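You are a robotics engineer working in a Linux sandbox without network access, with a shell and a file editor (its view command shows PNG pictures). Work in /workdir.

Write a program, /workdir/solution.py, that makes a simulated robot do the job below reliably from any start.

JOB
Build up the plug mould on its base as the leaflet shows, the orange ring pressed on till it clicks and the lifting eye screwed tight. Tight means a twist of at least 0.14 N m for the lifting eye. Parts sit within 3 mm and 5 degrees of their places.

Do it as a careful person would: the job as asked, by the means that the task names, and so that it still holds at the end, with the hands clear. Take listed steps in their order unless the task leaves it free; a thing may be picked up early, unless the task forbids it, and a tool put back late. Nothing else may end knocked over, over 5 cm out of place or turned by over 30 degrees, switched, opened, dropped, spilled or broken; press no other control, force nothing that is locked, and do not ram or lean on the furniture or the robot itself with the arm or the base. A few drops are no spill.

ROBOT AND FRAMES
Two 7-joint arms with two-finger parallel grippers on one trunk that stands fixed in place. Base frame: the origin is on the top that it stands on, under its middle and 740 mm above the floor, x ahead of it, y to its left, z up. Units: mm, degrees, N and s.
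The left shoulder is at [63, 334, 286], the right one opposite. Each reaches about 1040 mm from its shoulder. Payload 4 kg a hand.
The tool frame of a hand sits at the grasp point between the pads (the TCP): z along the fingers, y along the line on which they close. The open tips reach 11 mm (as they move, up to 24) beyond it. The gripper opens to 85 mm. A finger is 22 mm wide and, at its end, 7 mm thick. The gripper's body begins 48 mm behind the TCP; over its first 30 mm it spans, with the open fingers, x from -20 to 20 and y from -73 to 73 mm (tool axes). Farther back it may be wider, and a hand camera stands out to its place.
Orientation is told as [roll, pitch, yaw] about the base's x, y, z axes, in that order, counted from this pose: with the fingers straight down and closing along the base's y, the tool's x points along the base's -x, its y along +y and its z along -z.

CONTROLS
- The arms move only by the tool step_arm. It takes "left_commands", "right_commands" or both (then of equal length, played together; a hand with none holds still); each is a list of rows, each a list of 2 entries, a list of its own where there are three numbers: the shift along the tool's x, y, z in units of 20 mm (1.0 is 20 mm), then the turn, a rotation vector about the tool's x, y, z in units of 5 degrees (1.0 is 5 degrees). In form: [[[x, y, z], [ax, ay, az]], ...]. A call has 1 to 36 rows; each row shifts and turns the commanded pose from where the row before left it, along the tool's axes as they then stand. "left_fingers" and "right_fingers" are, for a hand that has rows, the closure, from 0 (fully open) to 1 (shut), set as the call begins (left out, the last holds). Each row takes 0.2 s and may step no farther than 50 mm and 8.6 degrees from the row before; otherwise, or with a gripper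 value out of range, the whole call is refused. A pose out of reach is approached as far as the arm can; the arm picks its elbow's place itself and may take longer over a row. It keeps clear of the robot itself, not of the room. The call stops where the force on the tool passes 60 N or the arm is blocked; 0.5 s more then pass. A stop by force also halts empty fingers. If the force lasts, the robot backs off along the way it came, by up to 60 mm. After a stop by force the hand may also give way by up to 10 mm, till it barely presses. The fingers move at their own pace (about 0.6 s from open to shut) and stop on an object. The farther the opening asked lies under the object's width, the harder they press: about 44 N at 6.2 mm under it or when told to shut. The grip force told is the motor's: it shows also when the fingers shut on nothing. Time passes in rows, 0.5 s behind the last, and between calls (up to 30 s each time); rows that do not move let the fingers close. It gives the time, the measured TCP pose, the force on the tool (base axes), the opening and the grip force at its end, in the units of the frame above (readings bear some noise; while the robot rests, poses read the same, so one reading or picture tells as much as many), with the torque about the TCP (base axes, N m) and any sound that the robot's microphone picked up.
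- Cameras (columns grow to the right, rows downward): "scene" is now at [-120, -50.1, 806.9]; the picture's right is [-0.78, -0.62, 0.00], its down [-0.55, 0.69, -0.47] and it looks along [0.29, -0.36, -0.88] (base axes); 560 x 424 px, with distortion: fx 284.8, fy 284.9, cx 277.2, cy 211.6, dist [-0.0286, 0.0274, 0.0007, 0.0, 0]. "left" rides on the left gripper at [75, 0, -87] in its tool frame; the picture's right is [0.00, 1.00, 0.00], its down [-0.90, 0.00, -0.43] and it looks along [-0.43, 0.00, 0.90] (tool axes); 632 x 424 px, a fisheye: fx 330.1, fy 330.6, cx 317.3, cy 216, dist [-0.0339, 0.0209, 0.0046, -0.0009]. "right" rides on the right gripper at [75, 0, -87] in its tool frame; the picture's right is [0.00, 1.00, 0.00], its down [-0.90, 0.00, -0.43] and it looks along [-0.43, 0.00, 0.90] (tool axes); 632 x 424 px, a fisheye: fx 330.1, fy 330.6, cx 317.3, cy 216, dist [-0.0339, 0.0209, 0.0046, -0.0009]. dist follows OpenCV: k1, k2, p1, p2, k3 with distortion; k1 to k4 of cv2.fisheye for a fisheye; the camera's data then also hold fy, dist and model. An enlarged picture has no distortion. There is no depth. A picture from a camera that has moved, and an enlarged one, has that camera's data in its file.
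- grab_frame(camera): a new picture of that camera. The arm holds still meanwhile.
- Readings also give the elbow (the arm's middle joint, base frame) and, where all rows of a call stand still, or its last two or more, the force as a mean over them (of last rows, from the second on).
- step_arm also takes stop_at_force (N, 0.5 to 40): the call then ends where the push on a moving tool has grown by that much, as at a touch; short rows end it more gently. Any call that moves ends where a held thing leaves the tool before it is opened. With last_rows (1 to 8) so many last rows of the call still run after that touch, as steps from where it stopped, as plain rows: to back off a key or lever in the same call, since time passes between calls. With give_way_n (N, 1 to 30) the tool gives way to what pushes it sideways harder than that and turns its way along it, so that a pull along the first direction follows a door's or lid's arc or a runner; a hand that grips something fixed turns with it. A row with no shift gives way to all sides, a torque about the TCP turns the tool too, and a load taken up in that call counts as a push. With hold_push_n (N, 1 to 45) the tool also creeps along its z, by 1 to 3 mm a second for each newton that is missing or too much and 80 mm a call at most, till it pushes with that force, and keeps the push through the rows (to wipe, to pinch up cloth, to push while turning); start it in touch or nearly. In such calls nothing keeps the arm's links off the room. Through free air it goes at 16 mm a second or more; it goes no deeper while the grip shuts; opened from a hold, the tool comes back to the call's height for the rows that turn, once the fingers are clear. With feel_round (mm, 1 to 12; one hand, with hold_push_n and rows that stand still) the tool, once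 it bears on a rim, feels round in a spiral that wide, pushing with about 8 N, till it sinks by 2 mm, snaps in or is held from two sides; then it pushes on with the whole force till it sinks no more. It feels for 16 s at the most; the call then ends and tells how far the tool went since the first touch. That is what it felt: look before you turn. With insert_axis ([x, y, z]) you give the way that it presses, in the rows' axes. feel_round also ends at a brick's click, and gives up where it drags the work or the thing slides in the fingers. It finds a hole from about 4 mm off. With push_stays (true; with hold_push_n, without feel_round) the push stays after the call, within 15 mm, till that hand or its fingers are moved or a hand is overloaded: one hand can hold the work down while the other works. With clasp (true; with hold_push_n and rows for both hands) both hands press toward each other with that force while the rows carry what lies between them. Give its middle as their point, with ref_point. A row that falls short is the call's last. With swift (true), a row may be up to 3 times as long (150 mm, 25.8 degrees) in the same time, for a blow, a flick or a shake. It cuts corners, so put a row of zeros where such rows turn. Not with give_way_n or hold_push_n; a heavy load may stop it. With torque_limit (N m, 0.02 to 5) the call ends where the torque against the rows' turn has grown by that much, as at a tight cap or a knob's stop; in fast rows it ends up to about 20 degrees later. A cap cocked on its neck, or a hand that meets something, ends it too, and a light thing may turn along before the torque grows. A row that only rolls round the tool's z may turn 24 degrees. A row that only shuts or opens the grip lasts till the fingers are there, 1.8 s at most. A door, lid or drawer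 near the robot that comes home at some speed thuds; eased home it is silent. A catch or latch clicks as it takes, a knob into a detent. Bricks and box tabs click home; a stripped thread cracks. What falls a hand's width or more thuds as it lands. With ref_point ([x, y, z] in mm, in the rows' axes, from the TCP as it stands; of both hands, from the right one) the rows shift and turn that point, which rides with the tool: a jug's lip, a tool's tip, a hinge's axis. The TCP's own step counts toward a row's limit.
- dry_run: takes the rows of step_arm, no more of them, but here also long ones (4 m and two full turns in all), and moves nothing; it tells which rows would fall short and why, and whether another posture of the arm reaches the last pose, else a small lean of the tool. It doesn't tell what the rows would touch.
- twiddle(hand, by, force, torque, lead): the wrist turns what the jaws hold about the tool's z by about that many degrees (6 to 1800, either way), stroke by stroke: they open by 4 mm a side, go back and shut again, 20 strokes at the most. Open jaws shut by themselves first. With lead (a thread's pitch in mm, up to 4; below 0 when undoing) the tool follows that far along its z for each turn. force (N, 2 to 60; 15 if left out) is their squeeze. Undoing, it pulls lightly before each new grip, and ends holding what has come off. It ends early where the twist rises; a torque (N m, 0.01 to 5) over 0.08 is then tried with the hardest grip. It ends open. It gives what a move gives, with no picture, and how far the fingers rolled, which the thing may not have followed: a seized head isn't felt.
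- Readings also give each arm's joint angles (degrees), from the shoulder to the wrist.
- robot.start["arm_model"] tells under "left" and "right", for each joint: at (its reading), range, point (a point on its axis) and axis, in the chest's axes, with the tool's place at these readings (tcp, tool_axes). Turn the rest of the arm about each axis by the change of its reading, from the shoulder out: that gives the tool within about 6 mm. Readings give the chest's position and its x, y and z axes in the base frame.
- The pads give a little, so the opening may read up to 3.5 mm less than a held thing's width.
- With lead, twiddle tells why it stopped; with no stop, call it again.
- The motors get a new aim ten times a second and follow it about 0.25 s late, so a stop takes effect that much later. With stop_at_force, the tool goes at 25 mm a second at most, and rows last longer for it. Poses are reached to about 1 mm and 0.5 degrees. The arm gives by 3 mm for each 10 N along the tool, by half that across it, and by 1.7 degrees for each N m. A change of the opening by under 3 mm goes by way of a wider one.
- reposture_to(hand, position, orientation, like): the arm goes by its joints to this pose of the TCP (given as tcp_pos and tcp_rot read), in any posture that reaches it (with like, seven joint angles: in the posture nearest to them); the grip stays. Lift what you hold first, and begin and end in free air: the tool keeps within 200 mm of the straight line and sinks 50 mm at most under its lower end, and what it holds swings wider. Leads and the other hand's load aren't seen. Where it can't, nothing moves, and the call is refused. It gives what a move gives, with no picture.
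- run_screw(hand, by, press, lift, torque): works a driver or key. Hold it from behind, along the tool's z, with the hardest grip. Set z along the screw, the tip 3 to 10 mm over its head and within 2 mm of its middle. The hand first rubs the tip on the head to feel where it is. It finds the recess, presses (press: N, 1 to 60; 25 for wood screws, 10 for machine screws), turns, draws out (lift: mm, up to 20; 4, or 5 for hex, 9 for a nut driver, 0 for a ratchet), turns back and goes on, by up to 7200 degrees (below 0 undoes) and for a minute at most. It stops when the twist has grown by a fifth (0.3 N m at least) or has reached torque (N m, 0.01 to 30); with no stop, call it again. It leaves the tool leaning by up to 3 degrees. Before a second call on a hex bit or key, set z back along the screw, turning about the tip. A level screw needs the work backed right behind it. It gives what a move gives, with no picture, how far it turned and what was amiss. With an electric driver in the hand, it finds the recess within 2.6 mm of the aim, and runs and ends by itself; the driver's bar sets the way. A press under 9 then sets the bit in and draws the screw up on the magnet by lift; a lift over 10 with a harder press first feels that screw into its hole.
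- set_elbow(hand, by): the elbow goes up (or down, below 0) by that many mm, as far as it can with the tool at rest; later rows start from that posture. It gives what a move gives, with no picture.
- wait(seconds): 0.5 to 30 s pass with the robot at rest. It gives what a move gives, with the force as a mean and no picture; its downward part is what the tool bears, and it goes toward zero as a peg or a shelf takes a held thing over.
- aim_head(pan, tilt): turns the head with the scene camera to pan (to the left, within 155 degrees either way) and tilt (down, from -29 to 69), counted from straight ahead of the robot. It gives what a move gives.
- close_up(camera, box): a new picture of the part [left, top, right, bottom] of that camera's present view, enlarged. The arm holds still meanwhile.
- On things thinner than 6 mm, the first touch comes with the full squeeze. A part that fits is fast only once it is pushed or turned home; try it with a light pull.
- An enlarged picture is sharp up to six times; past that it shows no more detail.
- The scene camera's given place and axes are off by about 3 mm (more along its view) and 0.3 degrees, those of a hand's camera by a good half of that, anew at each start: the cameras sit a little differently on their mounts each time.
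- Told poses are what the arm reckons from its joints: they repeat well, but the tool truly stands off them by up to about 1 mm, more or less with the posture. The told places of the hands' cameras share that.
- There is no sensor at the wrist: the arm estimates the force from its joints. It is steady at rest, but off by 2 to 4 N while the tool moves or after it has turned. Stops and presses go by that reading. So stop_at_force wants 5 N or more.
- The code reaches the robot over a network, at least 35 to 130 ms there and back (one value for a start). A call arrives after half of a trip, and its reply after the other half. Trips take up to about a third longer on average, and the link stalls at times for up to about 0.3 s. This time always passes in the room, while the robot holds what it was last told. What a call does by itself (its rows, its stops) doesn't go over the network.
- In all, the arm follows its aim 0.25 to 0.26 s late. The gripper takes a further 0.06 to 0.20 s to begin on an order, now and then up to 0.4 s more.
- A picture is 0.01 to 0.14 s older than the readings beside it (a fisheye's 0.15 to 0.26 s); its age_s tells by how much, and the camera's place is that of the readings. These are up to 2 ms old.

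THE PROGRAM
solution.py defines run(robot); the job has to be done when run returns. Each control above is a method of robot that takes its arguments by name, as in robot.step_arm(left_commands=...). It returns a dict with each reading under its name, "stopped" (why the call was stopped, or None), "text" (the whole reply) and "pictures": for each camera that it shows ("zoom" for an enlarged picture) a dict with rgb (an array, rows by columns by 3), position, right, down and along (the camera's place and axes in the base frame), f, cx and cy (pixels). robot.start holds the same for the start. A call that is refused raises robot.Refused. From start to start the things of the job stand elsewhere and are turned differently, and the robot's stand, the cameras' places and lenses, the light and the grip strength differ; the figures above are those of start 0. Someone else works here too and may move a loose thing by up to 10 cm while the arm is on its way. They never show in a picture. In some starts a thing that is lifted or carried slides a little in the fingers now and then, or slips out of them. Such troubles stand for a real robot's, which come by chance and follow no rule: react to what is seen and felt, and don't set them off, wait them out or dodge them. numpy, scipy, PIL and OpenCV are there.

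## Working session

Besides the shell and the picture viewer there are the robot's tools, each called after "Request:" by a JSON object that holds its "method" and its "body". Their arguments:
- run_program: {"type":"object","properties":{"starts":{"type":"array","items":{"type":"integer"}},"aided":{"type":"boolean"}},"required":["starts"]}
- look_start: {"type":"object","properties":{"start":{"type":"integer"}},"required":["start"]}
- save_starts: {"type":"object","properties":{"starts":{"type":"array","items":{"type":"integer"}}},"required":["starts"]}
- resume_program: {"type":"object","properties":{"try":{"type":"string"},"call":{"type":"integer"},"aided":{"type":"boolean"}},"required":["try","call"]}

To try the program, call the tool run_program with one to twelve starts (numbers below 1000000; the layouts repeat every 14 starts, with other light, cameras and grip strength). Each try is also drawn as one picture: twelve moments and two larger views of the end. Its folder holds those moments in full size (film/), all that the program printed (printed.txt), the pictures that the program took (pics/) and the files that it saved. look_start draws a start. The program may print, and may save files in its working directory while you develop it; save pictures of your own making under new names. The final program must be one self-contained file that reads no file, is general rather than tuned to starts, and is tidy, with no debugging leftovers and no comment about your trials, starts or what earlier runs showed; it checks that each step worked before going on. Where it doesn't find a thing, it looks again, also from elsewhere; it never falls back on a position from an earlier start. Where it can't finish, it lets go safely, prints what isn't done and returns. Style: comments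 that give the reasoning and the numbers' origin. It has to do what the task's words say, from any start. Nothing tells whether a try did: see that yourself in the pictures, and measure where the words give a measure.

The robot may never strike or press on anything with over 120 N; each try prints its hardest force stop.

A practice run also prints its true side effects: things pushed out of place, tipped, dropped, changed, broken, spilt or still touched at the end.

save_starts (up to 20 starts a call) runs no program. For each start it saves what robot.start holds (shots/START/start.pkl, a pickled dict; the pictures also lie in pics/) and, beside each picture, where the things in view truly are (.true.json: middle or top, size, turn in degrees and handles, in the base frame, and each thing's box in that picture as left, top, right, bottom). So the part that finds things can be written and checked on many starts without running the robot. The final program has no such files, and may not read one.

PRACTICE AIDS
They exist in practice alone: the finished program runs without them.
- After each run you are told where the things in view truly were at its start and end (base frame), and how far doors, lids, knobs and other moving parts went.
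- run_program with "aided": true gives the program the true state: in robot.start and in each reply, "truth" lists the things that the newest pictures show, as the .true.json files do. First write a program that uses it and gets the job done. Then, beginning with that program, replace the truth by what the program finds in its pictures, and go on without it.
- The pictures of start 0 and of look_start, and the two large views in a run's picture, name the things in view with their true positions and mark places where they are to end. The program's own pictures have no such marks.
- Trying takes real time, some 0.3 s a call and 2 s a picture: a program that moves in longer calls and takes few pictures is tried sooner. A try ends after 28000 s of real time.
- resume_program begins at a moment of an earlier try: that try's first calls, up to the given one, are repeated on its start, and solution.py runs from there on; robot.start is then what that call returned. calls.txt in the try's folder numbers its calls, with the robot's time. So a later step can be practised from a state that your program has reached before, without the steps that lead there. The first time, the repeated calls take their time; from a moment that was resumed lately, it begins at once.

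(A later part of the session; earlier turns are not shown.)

View /workdir/pics/m1.png

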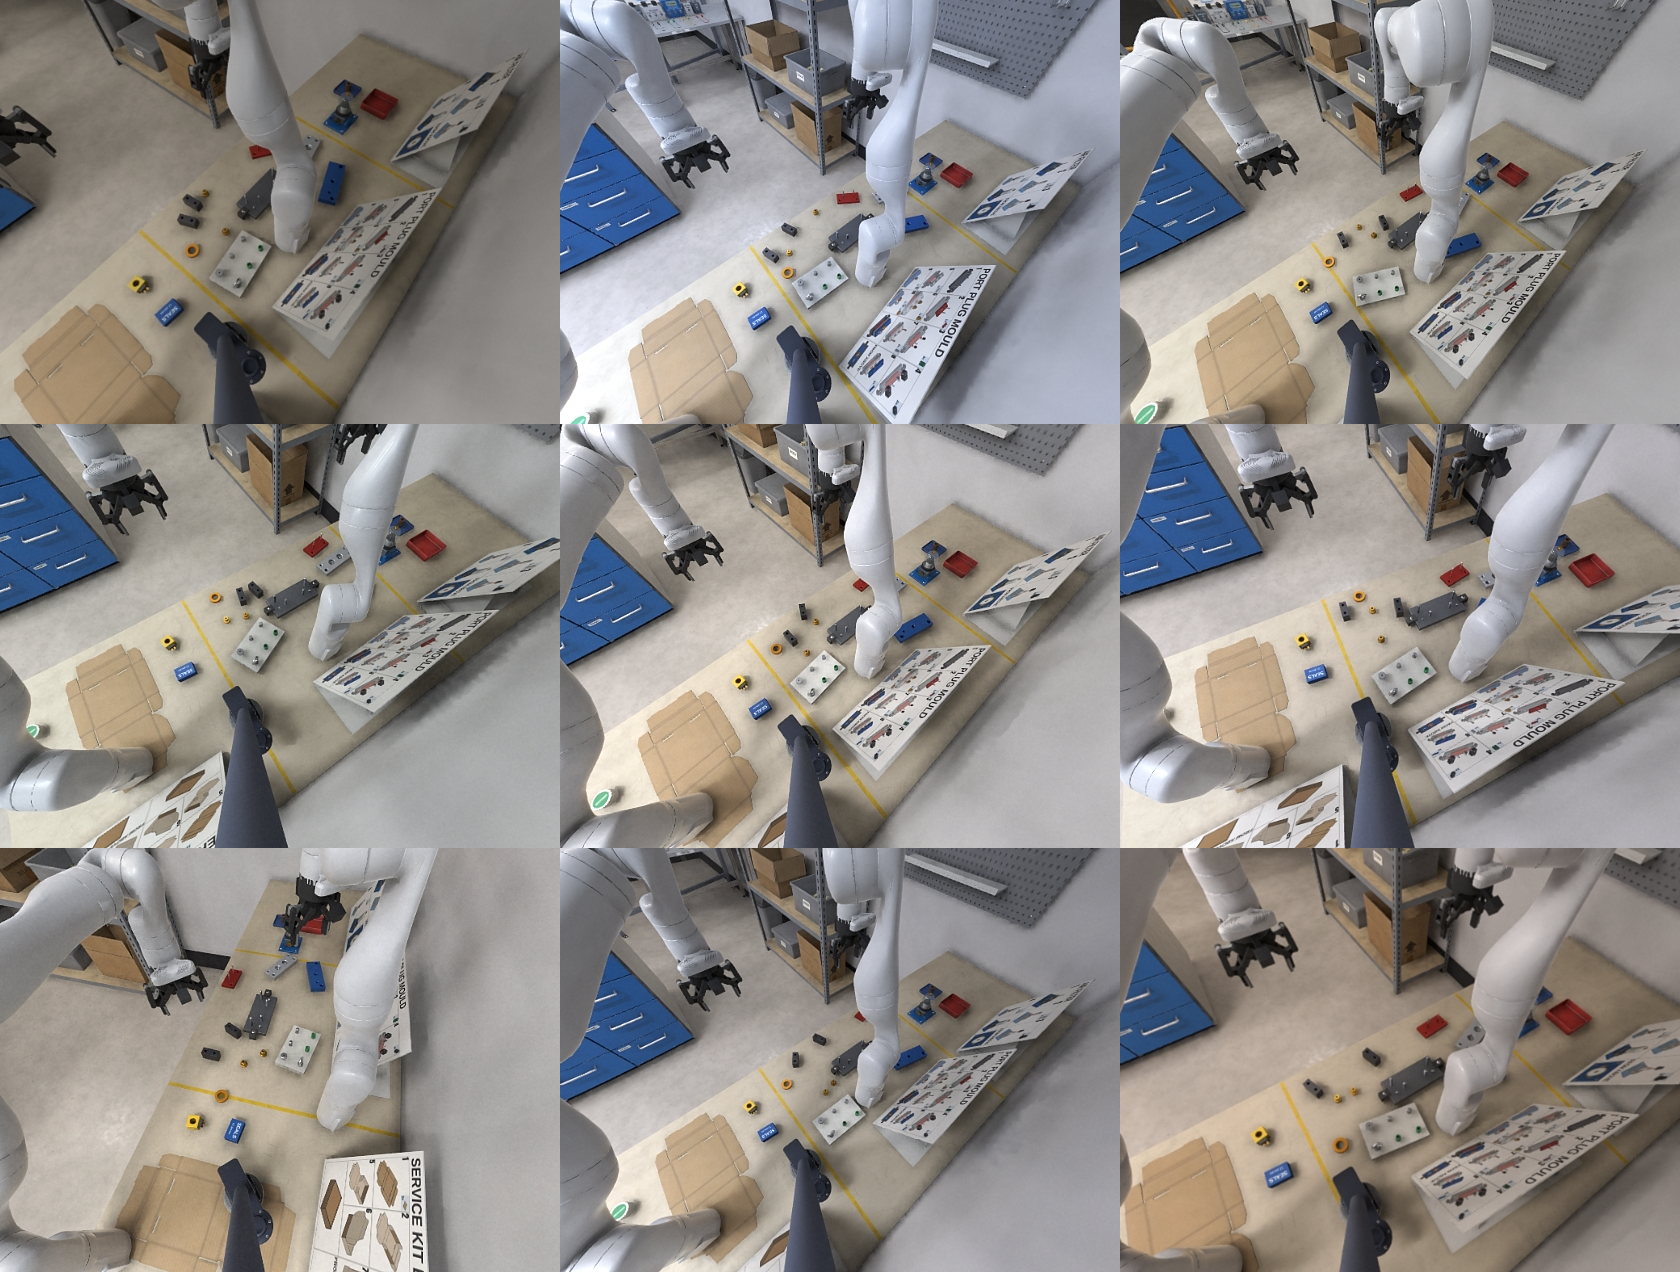

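```bash
mkdir -p /workdir/dev && cd /workdir && cat > dev/lib0.py <<'E'
import numpy as np, cv2, pickle, time
from scipy.spatial.transform import Rotation as Rot
R0=np.diag([-1.,1.,-1.])
def rot(r=0,p=0,y=0): return Rot.from_euler('xyz',[r,p,y],degrees=True).as_matrix()@R0
class Arm:
    def __init__(s,robot,hand='right'):
        s.robot=robot; s.h=hand; s.take(robot.start)
    def take(s,r):
        s.r=r; h=s.h
        s.p=np.array(r[h+'_tcp_pos'],float); s.R=rot(*r[h+'_tcp_rot']); s.f=np.array(r[h+'_contact_force']); s.gap=r[h+'_finger_gap']
        return r
    def rows(s,p,R,step=40,turn=8,n=None):
        rv=Rot.from_matrix(s.R.T@R).as_rotvec(degrees=True)
        n=n or max(1,int(np.ceil(max(np.linalg.norm(p-s.p)/step,np.linalg.norm(rv)/turn))))
        rows=[];Rc=s.R
        for i in range(n):
            rows.append([(Rc.T@(p-s.p)/n/20).tolist(),(rv/n/5).tolist()])
            Rc=Rc@Rot.from_rotvec(rv/n,degrees=True).as_matrix()
        return rows
    def go(s,p,R=None,fingers=None,step=40,turn=8,n=None,**k):
        R=s.R if R is None else R
        rows=s.rows(np.array(p,float),R,step,turn,n)
        for i in range(0,len(rows),36):
            a={s.h+'_commands':rows[i:i+36]}
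            if fingers is not None: a[s.h+'_fingers']=fingers
            r=s.take(s.robot.step_arm(**a,**k))
            if r['stopped']: break
        print('go',np.round(p,1),'->',s.p,r[s.h+'_tcp_rot'],'f',s.f,'gap',s.gap,r['stopped'],r[s.h+'_joint angles'],'t',r['t'])
        return r
E
cat dev/lib0.py > solution.py; cat >> solution.py <<'E'
def run(robot):
    a=Arm(robot)
    r=robot.close_up(camera='scene',box=[270,255,440,424])
    print(r['text']); print(r.keys(), {k:{a:(b if a!='rgb' else b.shape) for a,b in v.items()} for k,v in r['pictures'].items()})
    r=a.go([400,-380,250],rot(0,0,0))
    print(r['text']); print(r.keys(), r['pictures'].keys())
    r=a.go([250,-380,200],rot(0,25,0))
    r=robot.grab_frame(camera='right')
    print(r['text']); print(r.keys(), r['pictures'].keys())
    r=a.go([290,-380,100],rot(0,25,0))
    r=robot.grab_frame(camera='right')
    r=robot.close_up(camera='right',box=[158,50,474,262])
    print(r['text']); print(r.keys(), {k:{a:(b if a!='rgb' else b.shape) for a,b in v.items()} for k,v in r['pictures'].items()})
    r=a.go([330,-200,200],rot(0,25,0))
    r=robot.grab_frame(camera='right')
    r=a.go([330,-200,250],rot(0,0,0))
    r=robot.aim_head(pan=-90,tilt=65)
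    print(r['text']); print(r.keys(), r['pictures'].keys())
    r=robot.grab_frame(camera='scene')
E
```

```text
(no output)
```

Request:
{"method": "run_program", "body": {"starts": [1], "aided": true}}

```text
start 1: the program ran to its end; ended at 10 s after 12 calls; force stops 0; side effects: none; picture: runs/003_start1/film.png
truly, at the start (base frame, mm): ejector plate middle [365.0, -508.0, 32.0], turned 55.0 degrees; core plate middle [259.0, -673.0, 9.0], turned 75.0 degrees; cavity plate middle [95.0, -598.0, 11.0], turned 63.0 degrees; return spring middle [111.0, -237.0, 29.0], turned 86.0 degrees; spacer block middle [391.0, -213.0, 17.0], turned 110.0 degrees; core insert middle [397.0, -350.0, 11.0], turned 81.0 degrees; guide pillar middle [171.0, -241.0, 21.0], turned 86.0 degrees; return spring middle [116.0, -177.0, 29.0], turned 86.0 degrees; spacer block middle [342.0, -97.0, 17.0], turned 106.0 degrees; core insert middle [310.0, -157.0, 11.0], turned 56.0 degrees; guide pillar middle [175.0, -181.0, 21.0], turned 86.0 degrees; sprue bush middle [180.0, -121.0, 21.0], turned 86.0 degrees; locating ring middle [249.0, -109.0, 6.0], turned -95.0 degrees; lifting eye middle [120.0, -117.0, 33.0], turned 86.0 degrees; spare coil middle [297.0, 49.0, 14.0], turned 98.0 degrees; filter bowl middle [202.0, -840.0, 88.0], turned 90.0 degrees
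truly, at the end (base frame, mm): ejector plate middle [365.0, -508.0, 32.0], turned 55.0 degrees; core plate middle [259.0, -673.0, 9.0], turned 75.0 degrees; cavity plate middle [95.0, -598.0, 11.0], turned 63.0 degrees; return spring middle [111.0, -237.0, 29.0], turned 86.0 degrees; spacer block middle [391.0, -213.0, 17.0], turned 110.0 degrees; core insert middle [397.0, -350.0, 11.0], turned 81.0 degrees; guide pillar middle [171.0, -241.0, 21.0], turned 86.0 degrees; return spring middle [116.0, -177.0, 29.0], turned 86.0 degrees; spacer block middle [342.0, -97.0, 17.0], turned 106.0 degrees; core insert middle [310.0, -157.0, 11.0], turned 56.0 degrees; guide pillar middle [175.0, -181.0, 21.0], turned 86.0 degrees; sprue bush middle [180.0, -121.0, 21.0], turned 86.0 degrees; locating ring middle [249.0, -109.0, 6.0], turned -95.0 degrees; lifting eye middle [120.0, -117.0, 33.0], turned 86.0 degrees; pin holder middle [145.0, -179.0, 14.0], turned 86.0 degrees; spare coil middle [297.0, 49.0, 14.0], turned 98.0 degrees
_pos', 'right_tcp_rot', 'right_contact_force', 'right_torque', 'right_finger_gap', 'right_grasp_force', 'right_joint angles', 'right_elbow', "right joints allow a turn about the tool's z of", 'chest position', 'chest axes', 'head pan, tilt', 'truth', 'pictures']) dict_keys([])
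go [ 250 -380  200] -> [ 250.9 -380.7  200.5] [-0.2, 24.8, -0.1] f [-0.8  1.  -1.5] gap 85.2 None [2.0, 12.8, 13.1, 120.4, 2.2, 71.3, -169.7] t 3.5
taken
dict_keys(['stopped', 'text', 'taken', 'truth', 'pictures']) dict_keys(['right'])
go [ 290 -380  100] -> [ 289.6 -379.2   99. ] [0.2, 25.1, 0.1] f [-1.6  0.4 -0.4] gap 85.2 None [4.1, 29.9, 16.4, 121.0, -3.9, 55.0, -165.0] t 5.0
1.64 times; it has an f, cx and cy of its own
dict_keys(['stopped', 'text', '1.64 times; it has an f, cx and cy of its own', 'truth', 'pictures']) {'zoom': {'position': array([ 258.3, -379.2,  210. ]), 'right': array([4.0e-04, 1.0e+00, 3.2e-03]), 'down': array([ 1.0e+00, -4.0e-04,  7.6e-03]), 'along': array([ 0.0076,  0.0032, -1.    ]), 'f': 542.0, 'cx': 319.0, 'cy': 440.3, 'age_s': 0.209, 'rgb': (632, 632, 3)}}
go [ 330 -200  200] -> [ 330.1 -200.2  201. ] [0.0, 24.9, 0.1] f [-1.   0.7 -1.5] gap 85.2 None [51.8, 29.5, 49.4, 104.4, -22.6, 82.9, -173.0] t 6.9
go [ 330 -200  250] -> [ 330.  -199.3  249.4] [0.3, 0.0, -0.4] f [-2.9  0.6 -1.3] gap 85.2 None [102.5, 19.8, 98.5, 116.6, -21.4, 67.9, -175.4] t 8.5
t: 10.1
left_tcp_pos: [454.8, -67.4, 370.3]
left_tcp_rot: [0.0, -0.1, -0.1]
left_contact_force: [1.6, 0.4, 0.5]
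left_torque: [-0.13, 0.16, 0.02]
left_finger_gap: 85.2
left_grasp_force: 0.1
left_joint angles: [45.2, 36.5, 0.3, 43.2, -0.1, 100.2, 135.1]
left_elbow: [240.0, 156.0, 624.0]
right_tcp_pos: [330.2, -199.7, 249.5]
right_tcp_rot: [0.1, 0.1, -0.4]
right_contact_force: [-2.1, 0.9, -1.4]
right_torque: [-0.23, -0.25, -0.16]
right_finger_gap: 85.2
right_grasp_force: 0.1
right_joint angles: [102.2, 19.8, 98.3, 116.5, -21.4, 68.0, -175.4]
right_elbow: [41.1, -182.0, 679.1]
chest position: [-0.1, 0.0, 286.0]
chest axes: [[1.0, 0.0, 0.0], [0.0, 1.0, 0.0], [0.0, 0.0, 1.0]]
head pan, tilt: [-90.0, 64.9]
dict_keys(['stopped', 'text', 't', 'left_tcp_pos', 'left_tcp_rot', 'left_contact_force', 'left_torque', 'left_finger_gap', 'left_grasp_force', 'left_joint angles', 'left_elbow', 'right_tcp_pos', 'right_tcp_rot', 'right_contact_force', 'right_torque', 'right_finger_gap', 'right_grasp_force', 'right_joint angles', 'right_elbow', 'chest position', 'chest axes', 'head pan, tilt', 'truth', 'pictures']) dict_keys([])
```

```bash
cd /workdir; ls -R runs/003_start1; cat runs/003_start1/printed.txt | head -60; cat runs/003_start1/calls.txt
```

```text
runs/003_start1:
calls.txt
film
film.png
pics
printed.txt
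solution.py

runs/003_start1/film:
00_0s.png
01_0s.png
02_5s.png
03_5s.png
04_5s.png
05_10s.png
06_10s.png
07_10s.png
08_10s.png
09_10s.png
10_10s.png
11_10s.png

runs/003_start1/pics:
000_left.json
000_left.png
000_right.json
000_right.png
000_scene.json
000_scene.png
001_zoom.json
001_zoom.png
004_right.json
004_right.png
006_right.json
006_right.png
008_zoom.json
008_zoom.png
010_right.json
010_right.png
014_scene.json
014_scene.png
2.48 times; it has an f, cx and cy of its own
dict_keys(['stopped', 'text', '2.48 times; it has an f, cx and cy of its own', 'truth', 'pictures']) {'zoom': {'position': array([-104.7,  -47.4,  816.3]), 'right': array([-0.6505, -0.7595,  0.    ]), 'down': array([-0.6167,  0.5282, -0.5837]), 'along': array([ 0.4433, -0.3797, -0.812 ]), 'f': 569.6, 'cx': 85.7, 'cy': -107.6, 'age_s': 0.028, 'rgb': (420, 560, 3)}}
go [ 400 -380  250] -> [ 399.6 -379.6  249.4] [0.0, 0.1, 0.1] f [-3.1 -0.2 -0.4] gap 85.2 None [1.8, 8.5, 11.9, 108.7, -1.9, 63.1, -169.1] t 2.0
t: 2.0
left_tcp_pos: [454.9, -67.3, 370.3]
left_tcp_rot: [0.0, -0.1, -0.1]
left_contact_force: [0.0, 0.2, 0.7]
left_torque: [-0.03, 0.04, 0.01]
left_finger_gap: 85.2
left_grasp_force: 0.0
left_joint angles: [45.2, 36.5, 0.3, 43.2, -0.1, 100.2, 135.1]
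left_elbow: [239.9, 156.0, 624.0]
right_tcp_pos: [399.6, -379.6, 249.4]
right_tcp_rot: [0.0, 0.1, 0.1]
right_contact_force: [-3.1, -0.2, -0.4]
right_torque: [0.12, -0.44, 0.05]
right_finger_gap: 85.2
right_grasp_force: 0.1
right_joint angles: [1.8, 8.5, 11.9, 108.7, -1.9, 63.1, -169.1]
right_elbow: [124.1, -333.1, 702.0]
right joints allow a turn about the tool's z of: [10.0, -360.0]
chest position: [-0.1, 0.0, 286.0]
chest axes: [[1.0, 0.0, 0.0], [0.0, 1.0, 0.0], [0.0, 0.0, 1.0]]
head pan, tilt: [-40.6, 54.3]
dict_keys(['stopped', 'text', 't', 'left_tcp_pos', 'left_tcp_rot', 'left_contact_force', 'left_torque', 'left_finger_gap', 'left_grasp_force', 'left_joint angles', 'left_elbow', 'right_tcp_pos', 'right_tcp_rot', 'right_contact_force', 'right_torque', 'right_finger_gap', 'right_grasp_force', 'right_joint angles', 'right_elbow', "right joints allow a turn about the tool's z of", 'chest position', 'chest axes', 'head pan, tilt', 'truth', 'pictures']) dict_keys([])
go [ 250 -380  200] -> [ 250.9 -380.7  200.5] [-0.2, 24.8, -0.1] f [-0.8  1.  -1.5] gap 85.2 None [2.0, 12.8, 13.1, 120.4, 2.2, 71.3, -169.7] t 3.5
taken
dict_keys(['stopped', 'text', 'taken', 'truth', 'pictures']) dict_keys(['right'])
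go [ 290 -380  100] -> [ 289.6 -379.2   99. ] [0.2, 25.1, 0.1] f [-1.6  0.4 -0.4] gap 85.2 None [4.1, 29.9, 16.4, 121.0, -3.9, 55.0, -165.0] t 5.0
1.64 times; it has an f, cx and cy of its own
dict_keys(['stopped', 'text', '1.64 times; it has an f, cx and cy of its own', 'truth', 'pictures']) {'zoom': {'position': array([ 258.3, -379.2,  210. ]), 'right': array([4.0e-04, 1.0e+00, 3.2e-03]), 'down': array([ 1.0e+00, -4.0e-04,  7.6e-03]), 'along': array([ 0.0076,  0.0032, -1.    ]), 'f': 542.0, 'cx': 319.0, 'cy': 440.3, 'age_s': 0.209, 'rgb': (632, 632, 3)}}
go [ 330 -200  200] -> [ 330.1 -200.2  201. ] [0.0, 24.9, 0.1] f [-1.   0.7 -1.5] gap 85.2 None [51.8, 29.5, 49.4, 104.4, -22.6, 82.9, -173.0] t 6.9
go [ 330 -200  250] -> [ 330.  -199.3  249.4] [0.3, 0.0, -0.4] f [-2.9  0.6 -1.3] gap 85.2 None [102.5, 19.8, 98.5, 116.6, -21.4, 67.9, -175.4] t 8.5
t: 10.1
left_tcp_pos: [454.8, -67.4, 370.3]
left_tcp_rot: [0.0, -0.1, -0.1]
left_contact_force: [1.6, 0.4, 0.5]
left_torque: [-0.13, 0.16, 0.02]
left_finger_gap: 85.2
left_grasp_force: 0.1
left_joint angles: [45.2, 36.5, 0.3, 43.2, -0.1, 100.2, 135.1]
left_elbow: [240.0, 156.0, 624.0]
right_tcp_pos: [330.2, -199.7, 249.5]
right_tcp_rot: [0.1, 0.1, -0.4]
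right_contact_force: [-2.1, 0.9, -1.4]
right_torque: [-0.23, -0.25, -0.16]
right_finger_gap: 85.2
right_grasp_force: 0.1
right_joint angles: [102.2, 19.8, 98.3, 116.5, -21.4, 68.0, -175.4]
right_elbow: [41.1, -182.0, 679.1]
chest position: [-0.1, 0.0, 286.0]
chest axes: [[1.0, 0.0, 0.0], [0.0, 1.0, 0.0], [0.0, 0.0, 1.0]]
head pan, tilt: [-90.0, 64.9]
dict_keys(['stopped', 'text', 't', 'left_tcp_pos', 'left_tcp_rot', 'left_contact_force', 'left_torque', 'left_finger_gap', 'left_grasp_force', 'left_joint angles', 'left_elbow', 'right_tcp_pos', 'right_tcp_rot', 'right_contact_force', 'right_torque', 'right_finger_gap', 'right_grasp_force', 'right_joint angles', 'right_elbow', 'chest position', 'chest axes', 'head pan, tilt', 'truth', 'pictures']) dict_keys([])
1 0.1 s close_up
2 2.0 s step_arm
3 3.5 s step_arm
4 3.6 s grab_frame
5 5.0 s step_arm
6 5.0 s grab_frame
7 5.1 s close_up
8 6.9 s step_arm
9 7.0 s grab_frame
10 8.5 s step_arm
11 10.1 s aim_head
12 10.2 s grab_frame
```

View /workdir/runs/003_start1/film.png

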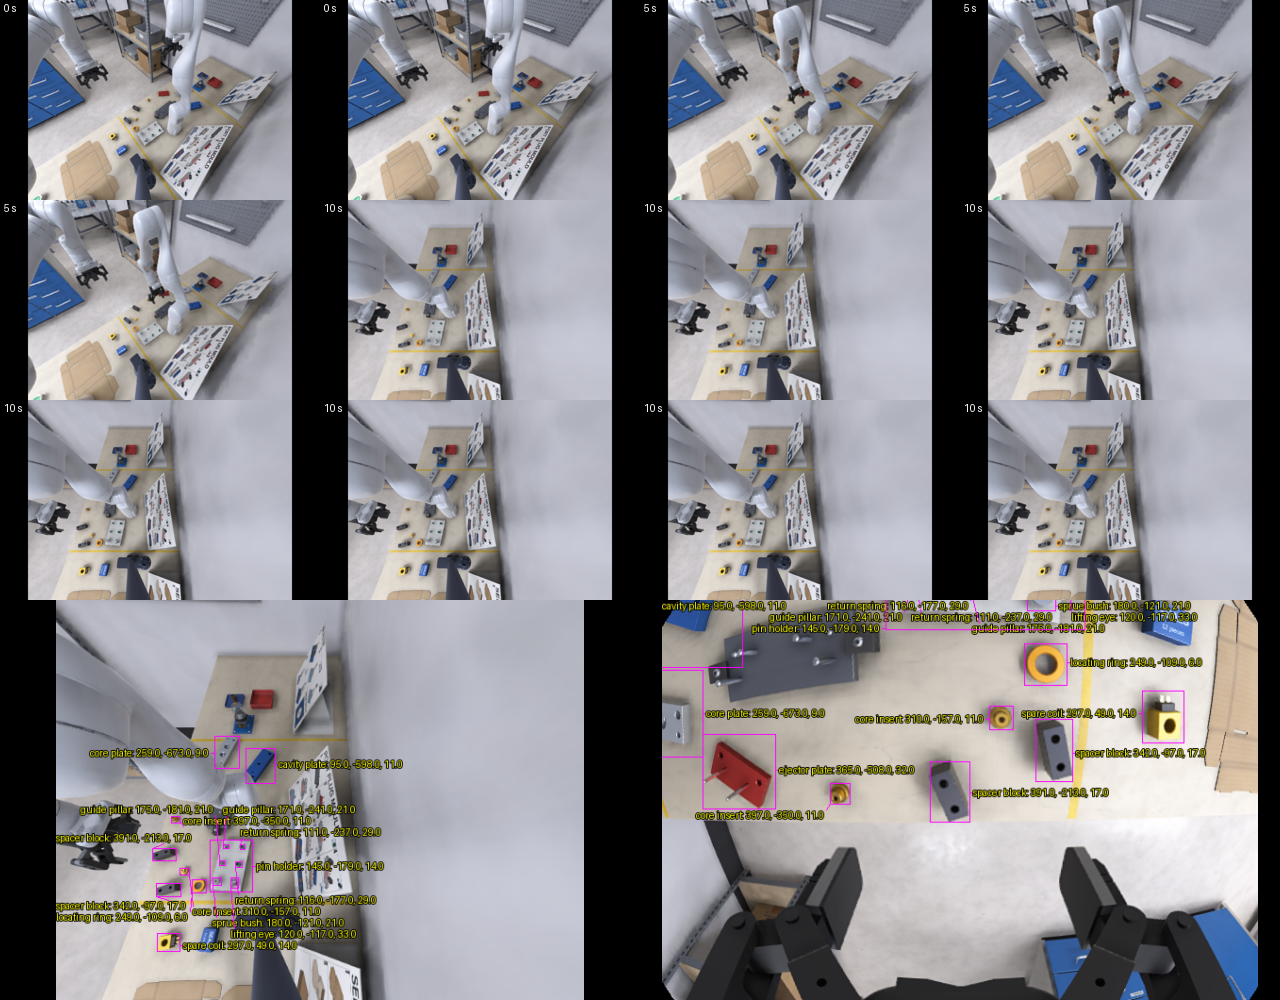

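```bash
cd /workdir; python3 -c "
from PIL import Image
W=Image.new('RGB',(1264,1056))
p='runs/003_start1/pics/'
W.paste(Image.open(p+'001_zoom.png'),(0,0))
W.paste(Image.open(p+'004_right.png'),(632,0))
W.paste(Image.open(p+'008_zoom.png'),(0,424))
W.paste(Image.open(p+'010_right.png'),(632,424))
W.save('pics/m1.png')
"
```

```text
(no output)
```

View /workdir/pics/m1.png

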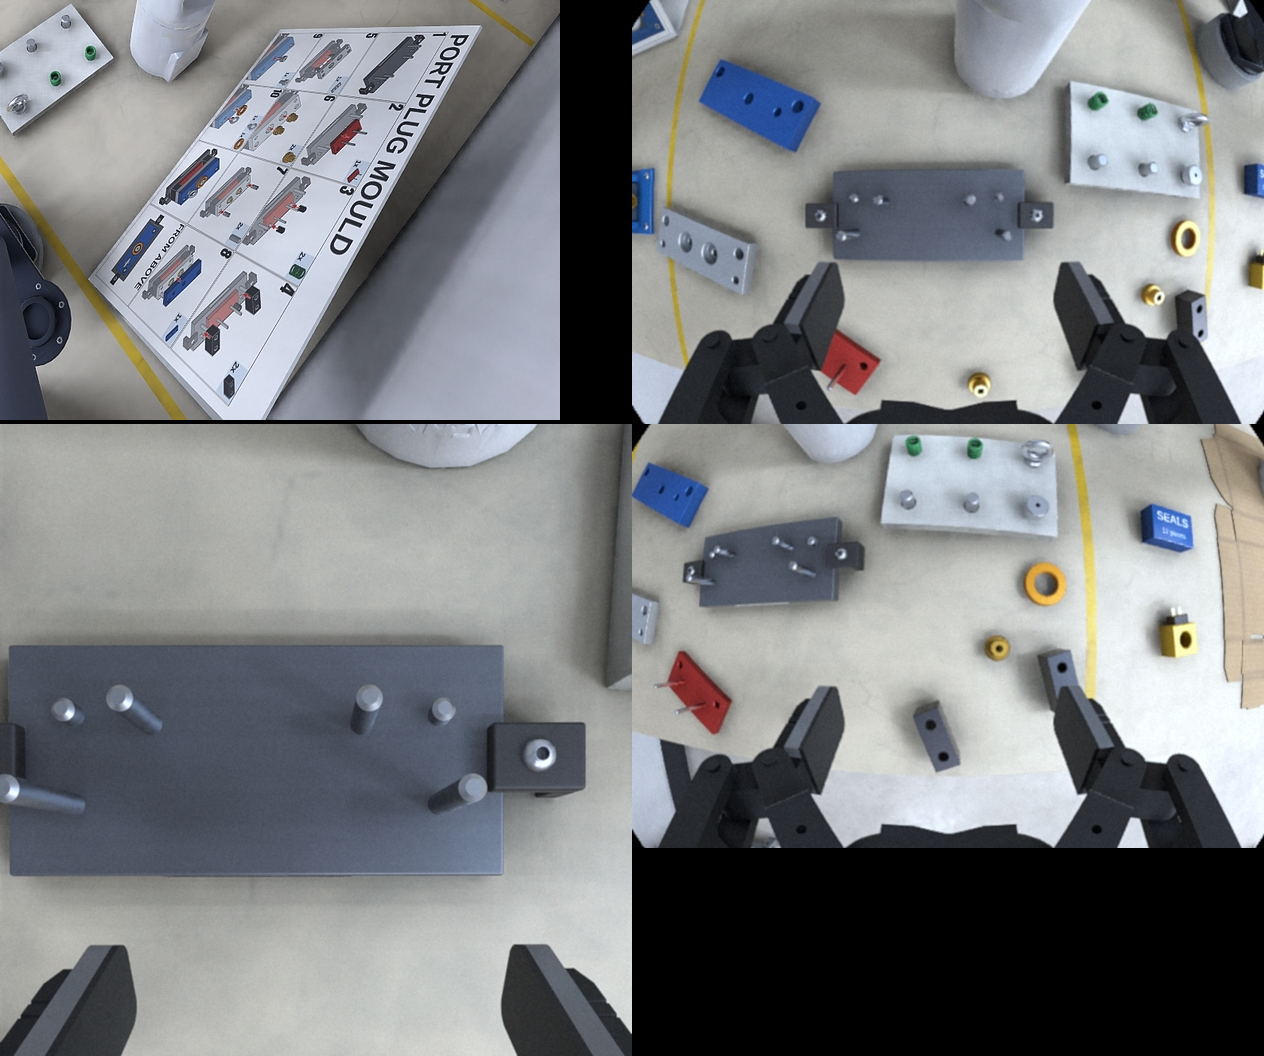

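```bash
cd /workdir; cat dev/lib0.py > solution.py; cat >> solution.py <<'E'
def run(robot):
    a=Arm(robot)
    a.go([480,-380,280],rot(0,0,100))
    a.go([480,-380,280],rot(0,0,200))
    a.go([480,-380,280],rot(0,0,227))
    a.go([430,-420,270],rot(0,-35,227))
    robot.grab_frame(camera='right')
    robot.close_up(camera='right',box=[130,20,500,300])
    for y in (60,150):
        for x in (150,260,370):
            robot.close_up(camera='right',box=[x,y,x+120,y+110])
E
```

```text
(no output)
```

Request:
{"method": "run_program", "body": {"starts": [9]}}

```text
start 9: the program ran to its end; ended at 11 s after 12 calls; force stops 0; side effects: none; picture: runs/004_start9/film.png
truly, at the start (base frame, mm): ejector plate middle [726.0, -422.0, 32.0], turned 143.0 degrees; core plate middle [657.0, -507.0, 9.0], turned 128.0 degrees; cavity plate middle [563.0, -575.0, 11.0], turned 128.0 degrees; return spring middle [368.0, -412.0, 29.0], turned 149.0 degrees; spacer block middle [475.0, -120.0, 17.0], turned 140.0 degrees; core insert middle [422.0, -178.0, 11.0], turned 126.0 degrees; guide pillar middle [399.0, -360.0, 21.0], turned 149.0 degrees; return spring middle [317.0, -381.0, 29.0], turned 149.0 degrees; spacer block middle [547.0, -137.0, 17.0], turned 173.0 degrees; core insert middle [349.0, -168.0, 11.0], turned 100.0 degrees; guide pillar middle [347.0, -330.0, 21.0], turned 149.0 degrees; sprue bush middle [296.0, -299.0, 21.0], turned 149.0 degrees; locating ring middle [397.0, -20.0, 6.0], turned -27.0 degrees; lifting eye middle [265.0, -351.0, 33.0], turned 149.0 degrees; leaflet middle [254.0, -609.0, 133.0], turned 137.0 degrees; pin holder middle [332.0, -356.0, 14.0], turned 149.0 degrees
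truly, at the end (base frame, mm): ejector plate middle [726.0, -422.0, 32.0], turned 143.0 degrees; core plate middle [657.0, -507.0, 9.0], turned 128.0 degrees; cavity plate middle [563.0, -575.0, 11.0], turned 128.0 degrees; return spring middle [368.0, -412.0, 29.0], turned 149.0 degrees; spacer block middle [475.0, -120.0, 17.0], turned 140.0 degrees; core insert middle [422.0, -178.0, 11.0], turned 126.0 degrees; guide pillar middle [399.0, -360.0, 21.0], turned 149.0 degrees; return spring middle [317.0, -381.0, 29.0], turned 149.0 degrees; spacer block middle [547.0, -137.0, 17.0], turned 173.0 degrees; core insert middle [349.0, -168.0, 11.0], turned 100.0 degrees; guide pillar middle [347.0, -330.0, 21.0], turned 149.0 degrees; sprue bush middle [296.0, -299.0, 21.0], turned 149.0 degrees; locating ring middle [397.0, -20.0, 6.0], turned -27.0 degrees; lifting eye middle [265.0, -351.0, 33.0], turned 149.0 degrees; pin holder middle [332.0, -356.0, 14.0], turned 149.0 degrees; leaflet middle [254.0, -609.0, 133.0], turned 137.0 degrees
go [ 480 -380  280] -> [ 479.8 -380.8  279.9] [0.1, -0.3, 99.8] f [-1.1 -0.1 -1.5] gap 85.0 None [19.8, 19.1, 37.3, 91.9, -12.3, 73.3, -60.6] t 3.2
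go [ 480 -380  280] -> [ 480.2 -379.8  279.8] [0.2, 0.2, -159.5] f [-1.   1.5  0.8] gap 85.0 None [5.3, 17.1, 16.4, 91.8, -5.0, 71.6, 32.5] t 6.4
go [ 480 -380  280] -> [ 479.7 -379.9  279.8] [-0.1, -0.1, -133.1] f [-0.9  1.  -0.8] gap 85.0 None [3.1, 17.3, 13.6, 91.3, -4.2, 72.1, 58.1] t 7.9
go [ 430 -420  270] -> [ 430.5 -419.2  270.7] [-0.1, -34.9, -133.3] f [-1.1  1.2  0.3] gap 85.0 None [14.9, 29.7, 16.7, 85.0, 16.9, 90.8, 44.6] t 9.5
```

```bash
cd /workdir; ls runs/004_start9/pics/*.png; python3 -c "
from PIL import Image
import glob
fs=sorted(glob.glob('runs/004_start9/pics/*.png'))[3:]
W=Image.new('RGB',(1264,632))
W.paste(Image.open(fs[0]),(0,0));W.paste(Image.open(fs[1]),(632,0))
W.save('pics/m1.png')
W=Image.new('RGB',(1896,1264))
for i,f in enumerate(fs[2:]): W.paste(Image.open(f),(632*(i%3),632*(i//3)))
W.save('pics/m2.png')
"
```

```text
runs/004_start9/pics/000_left.png
runs/004_start9/pics/000_right.png
runs/004_start9/pics/000_scene.png
runs/004_start9/pics/006_right.png
runs/004_start9/pics/007_zoom.png
runs/004_start9/pics/008_zoom.png
runs/004_start9/pics/009_zoom.png
runs/004_start9/pics/010_zoom.png
runs/004_start9/pics/011_zoom.png
runs/004_start9/pics/012_zoom.png
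runs/004_start9/pics/013_zoom.png
```

View /workdir/pics/m2.png

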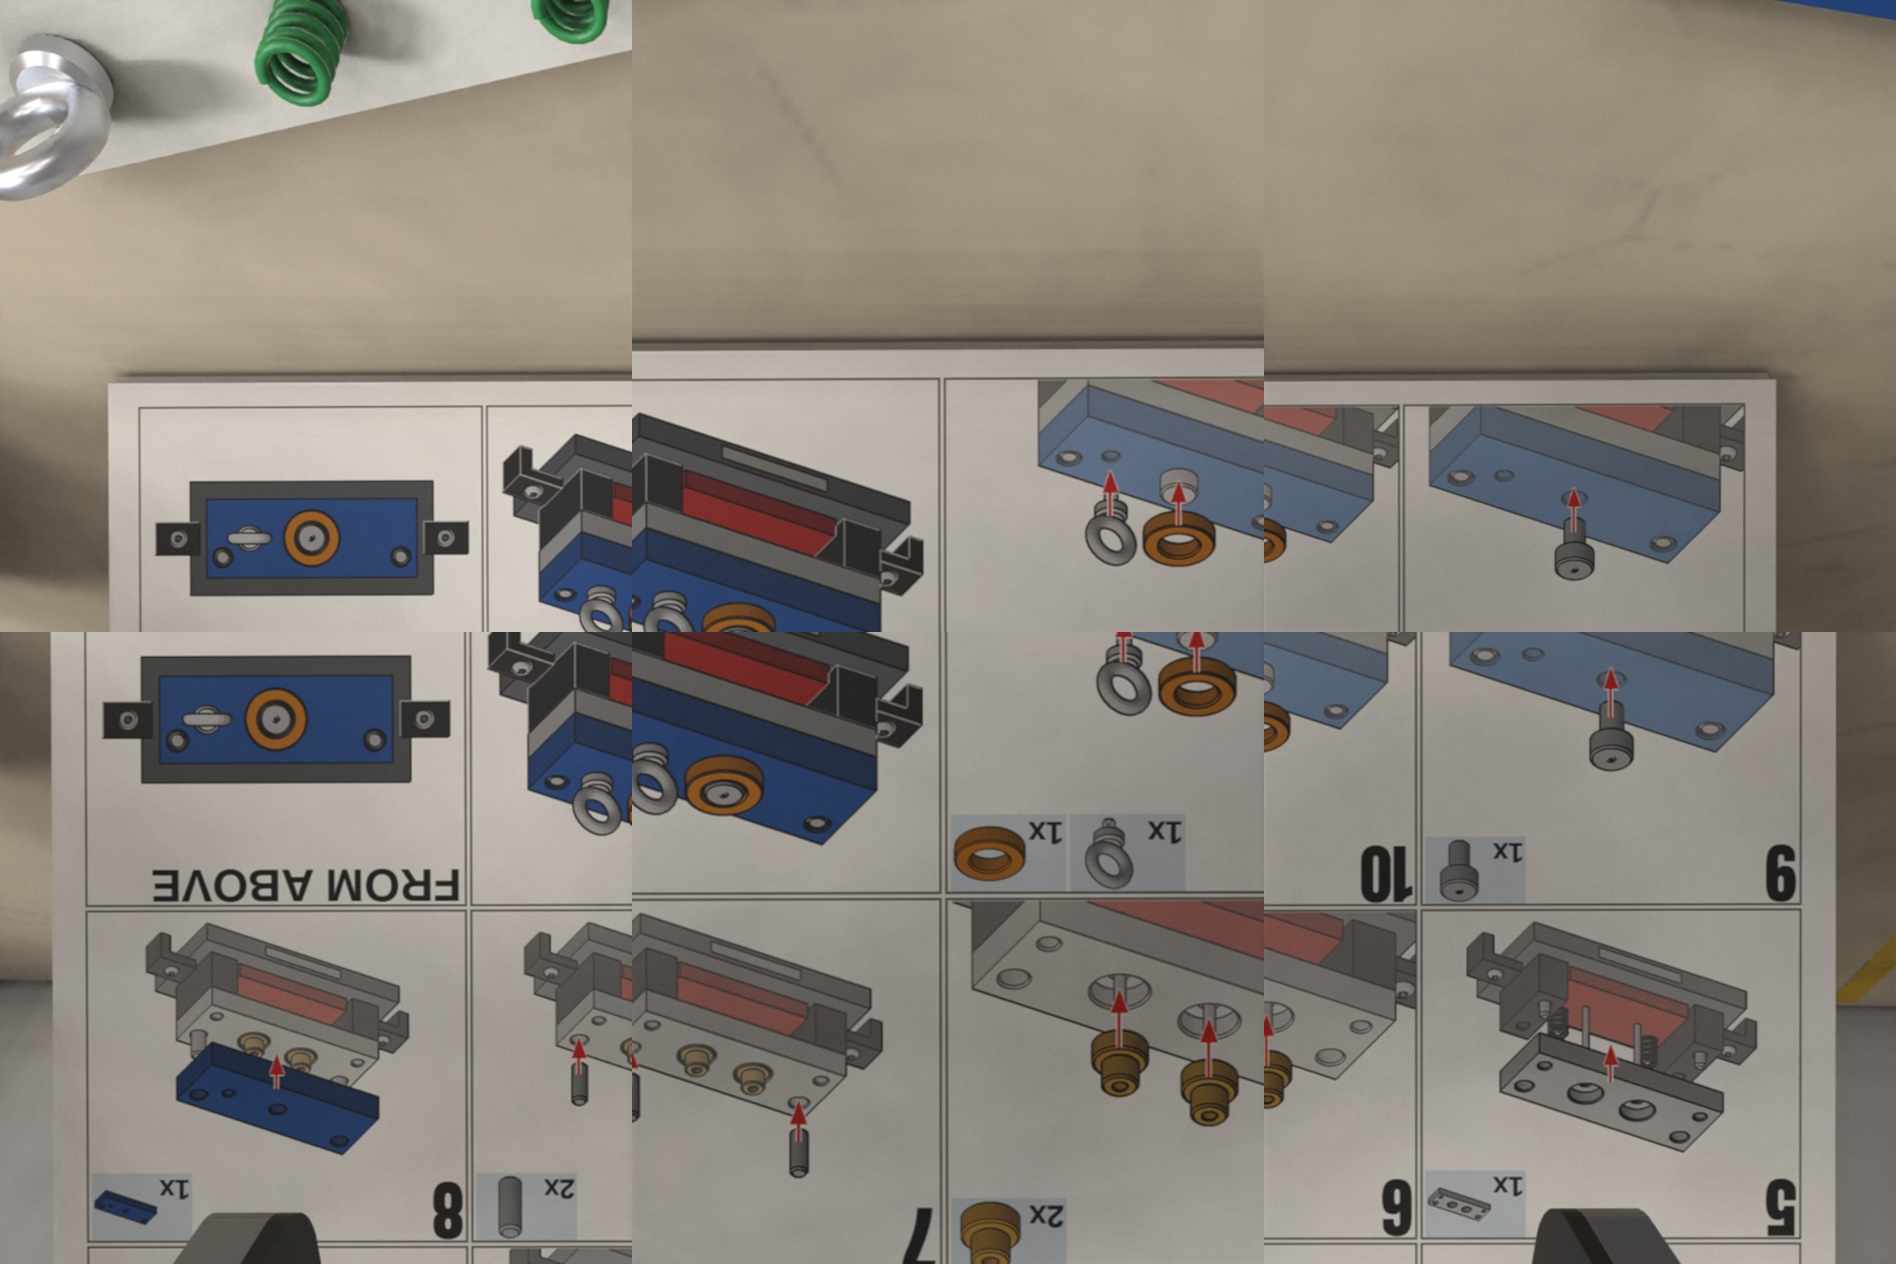

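```bash
cd /workdir; cat dev/lib0.py > solution.py; cat >> solution.py <<'E'
def run(robot):
    a=Arm(robot)
    a.go([400,-450,290],rot(0,-55,227))
    robot.grab_frame(camera='right')
    for y in (90,170):
        for x in (130,255,380):
            robot.close_up(camera='right',box=[x,y,x+130,y+100])
E
```

```text
(no output)
```

Request:
{"method": "resume_program", "body": {"try": "runs/004_start9", "call": 4}}

```text
start 9: the program ran to its end; ended at 12 s after 8 calls; force stops 0; side effects: none; picture: runs/005_start9/film.png
truly, at the start (base frame, mm): ejector plate middle [726.0, -422.0, 32.0], turned 143.0 degrees; core plate middle [657.0, -507.0, 9.0], turned 128.0 degrees; cavity plate middle [563.0, -575.0, 11.0], turned 128.0 degrees; return spring middle [368.0, -412.0, 29.0], turned 149.0 degrees; spacer block middle [475.0, -120.0, 17.0], turned 140.0 degrees; core insert middle [422.0, -178.0, 11.0], turned 126.0 degrees; guide pillar middle [399.0, -360.0, 21.0], turned 149.0 degrees; return spring middle [317.0, -381.0, 29.0], turned 149.0 degrees; spacer block middle [547.0, -137.0, 17.0], turned 173.0 degrees; core insert middle [349.0, -168.0, 11.0], turned 100.0 degrees; guide pillar middle [347.0, -330.0, 21.0], turned 149.0 degrees; sprue bush middle [296.0, -299.0, 21.0], turned 149.0 degrees; locating ring middle [397.0, -20.0, 6.0], turned -27.0 degrees; lifting eye middle [265.0, -351.0, 33.0], turned 149.0 degrees; leaflet middle [254.0, -609.0, 133.0], turned 137.0 degrees; pin holder middle [332.0, -356.0, 14.0], turned 149.0 degrees
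truly, at the end (base frame, mm): ejector plate middle [726.0, -422.0, 32.0], turned 143.0 degrees; core plate middle [657.0, -507.0, 9.0], turned 128.0 degrees; cavity plate middle [563.0, -575.0, 11.0], turned 128.0 degrees; return spring middle [368.0, -412.0, 29.0], turned 149.0 degrees; spacer block middle [475.0, -120.0, 17.0], turned 140.0 degrees; core insert middle [422.0, -178.0, 11.0], turned 126.0 degrees; guide pillar middle [399.0, -360.0, 21.0], turned 149.0 degrees; return spring middle [317.0, -381.0, 29.0], turned 149.0 degrees; spacer block middle [547.0, -137.0, 17.0], turned 173.0 degrees; core insert middle [349.0, -168.0, 11.0], turned 100.0 degrees; guide pillar middle [347.0, -330.0, 21.0], turned 149.0 degrees; sprue bush middle [296.0, -299.0, 21.0], turned 149.0 degrees; locating ring middle [397.0, -20.0, 6.0], turned -27.0 degrees; lifting eye middle [265.0, -351.0, 33.0], turned 149.0 degrees; leaflet middle [254.0, -609.0, 133.0], turned 137.0 degrees; pin holder middle [332.0, -356.0, 14.0], turned 149.0 degrees
go [ 400 -450  290] -> [ 399.3 -450.   290.4] [0.0, -55.0, -132.9] f [-0.2  1.3  0.4] gap 85.0 None [18.7, 36.3, 19.1, 85.3, 27.0, 100.0, 42.9] t 10.7
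```

```bash
cd /workdir; python3 -c "
from PIL import Image
import glob
fs=sorted(glob.glob('runs/005_start9/pics/*zoom.png'))
print(fs,Image.open(fs[0]).size)
W=Image.new('RGB',(1896,1000))
for i,f in enumerate(fs): W.paste(Image.open(f),(632*(i%3),500*(i//3)))
W.rotate(180).save('pics/m2.png')
"
```

```text
['runs/005_start9/pics/008_zoom.png', 'runs/005_start9/pics/009_zoom.png', 'runs/005_start9/pics/010_zoom.png', 'runs/005_start9/pics/011_zoom.png', 'runs/005_start9/pics/012_zoom.png', 'runs/005_start9/pics/014_zoom.png'] (632, 632)
```

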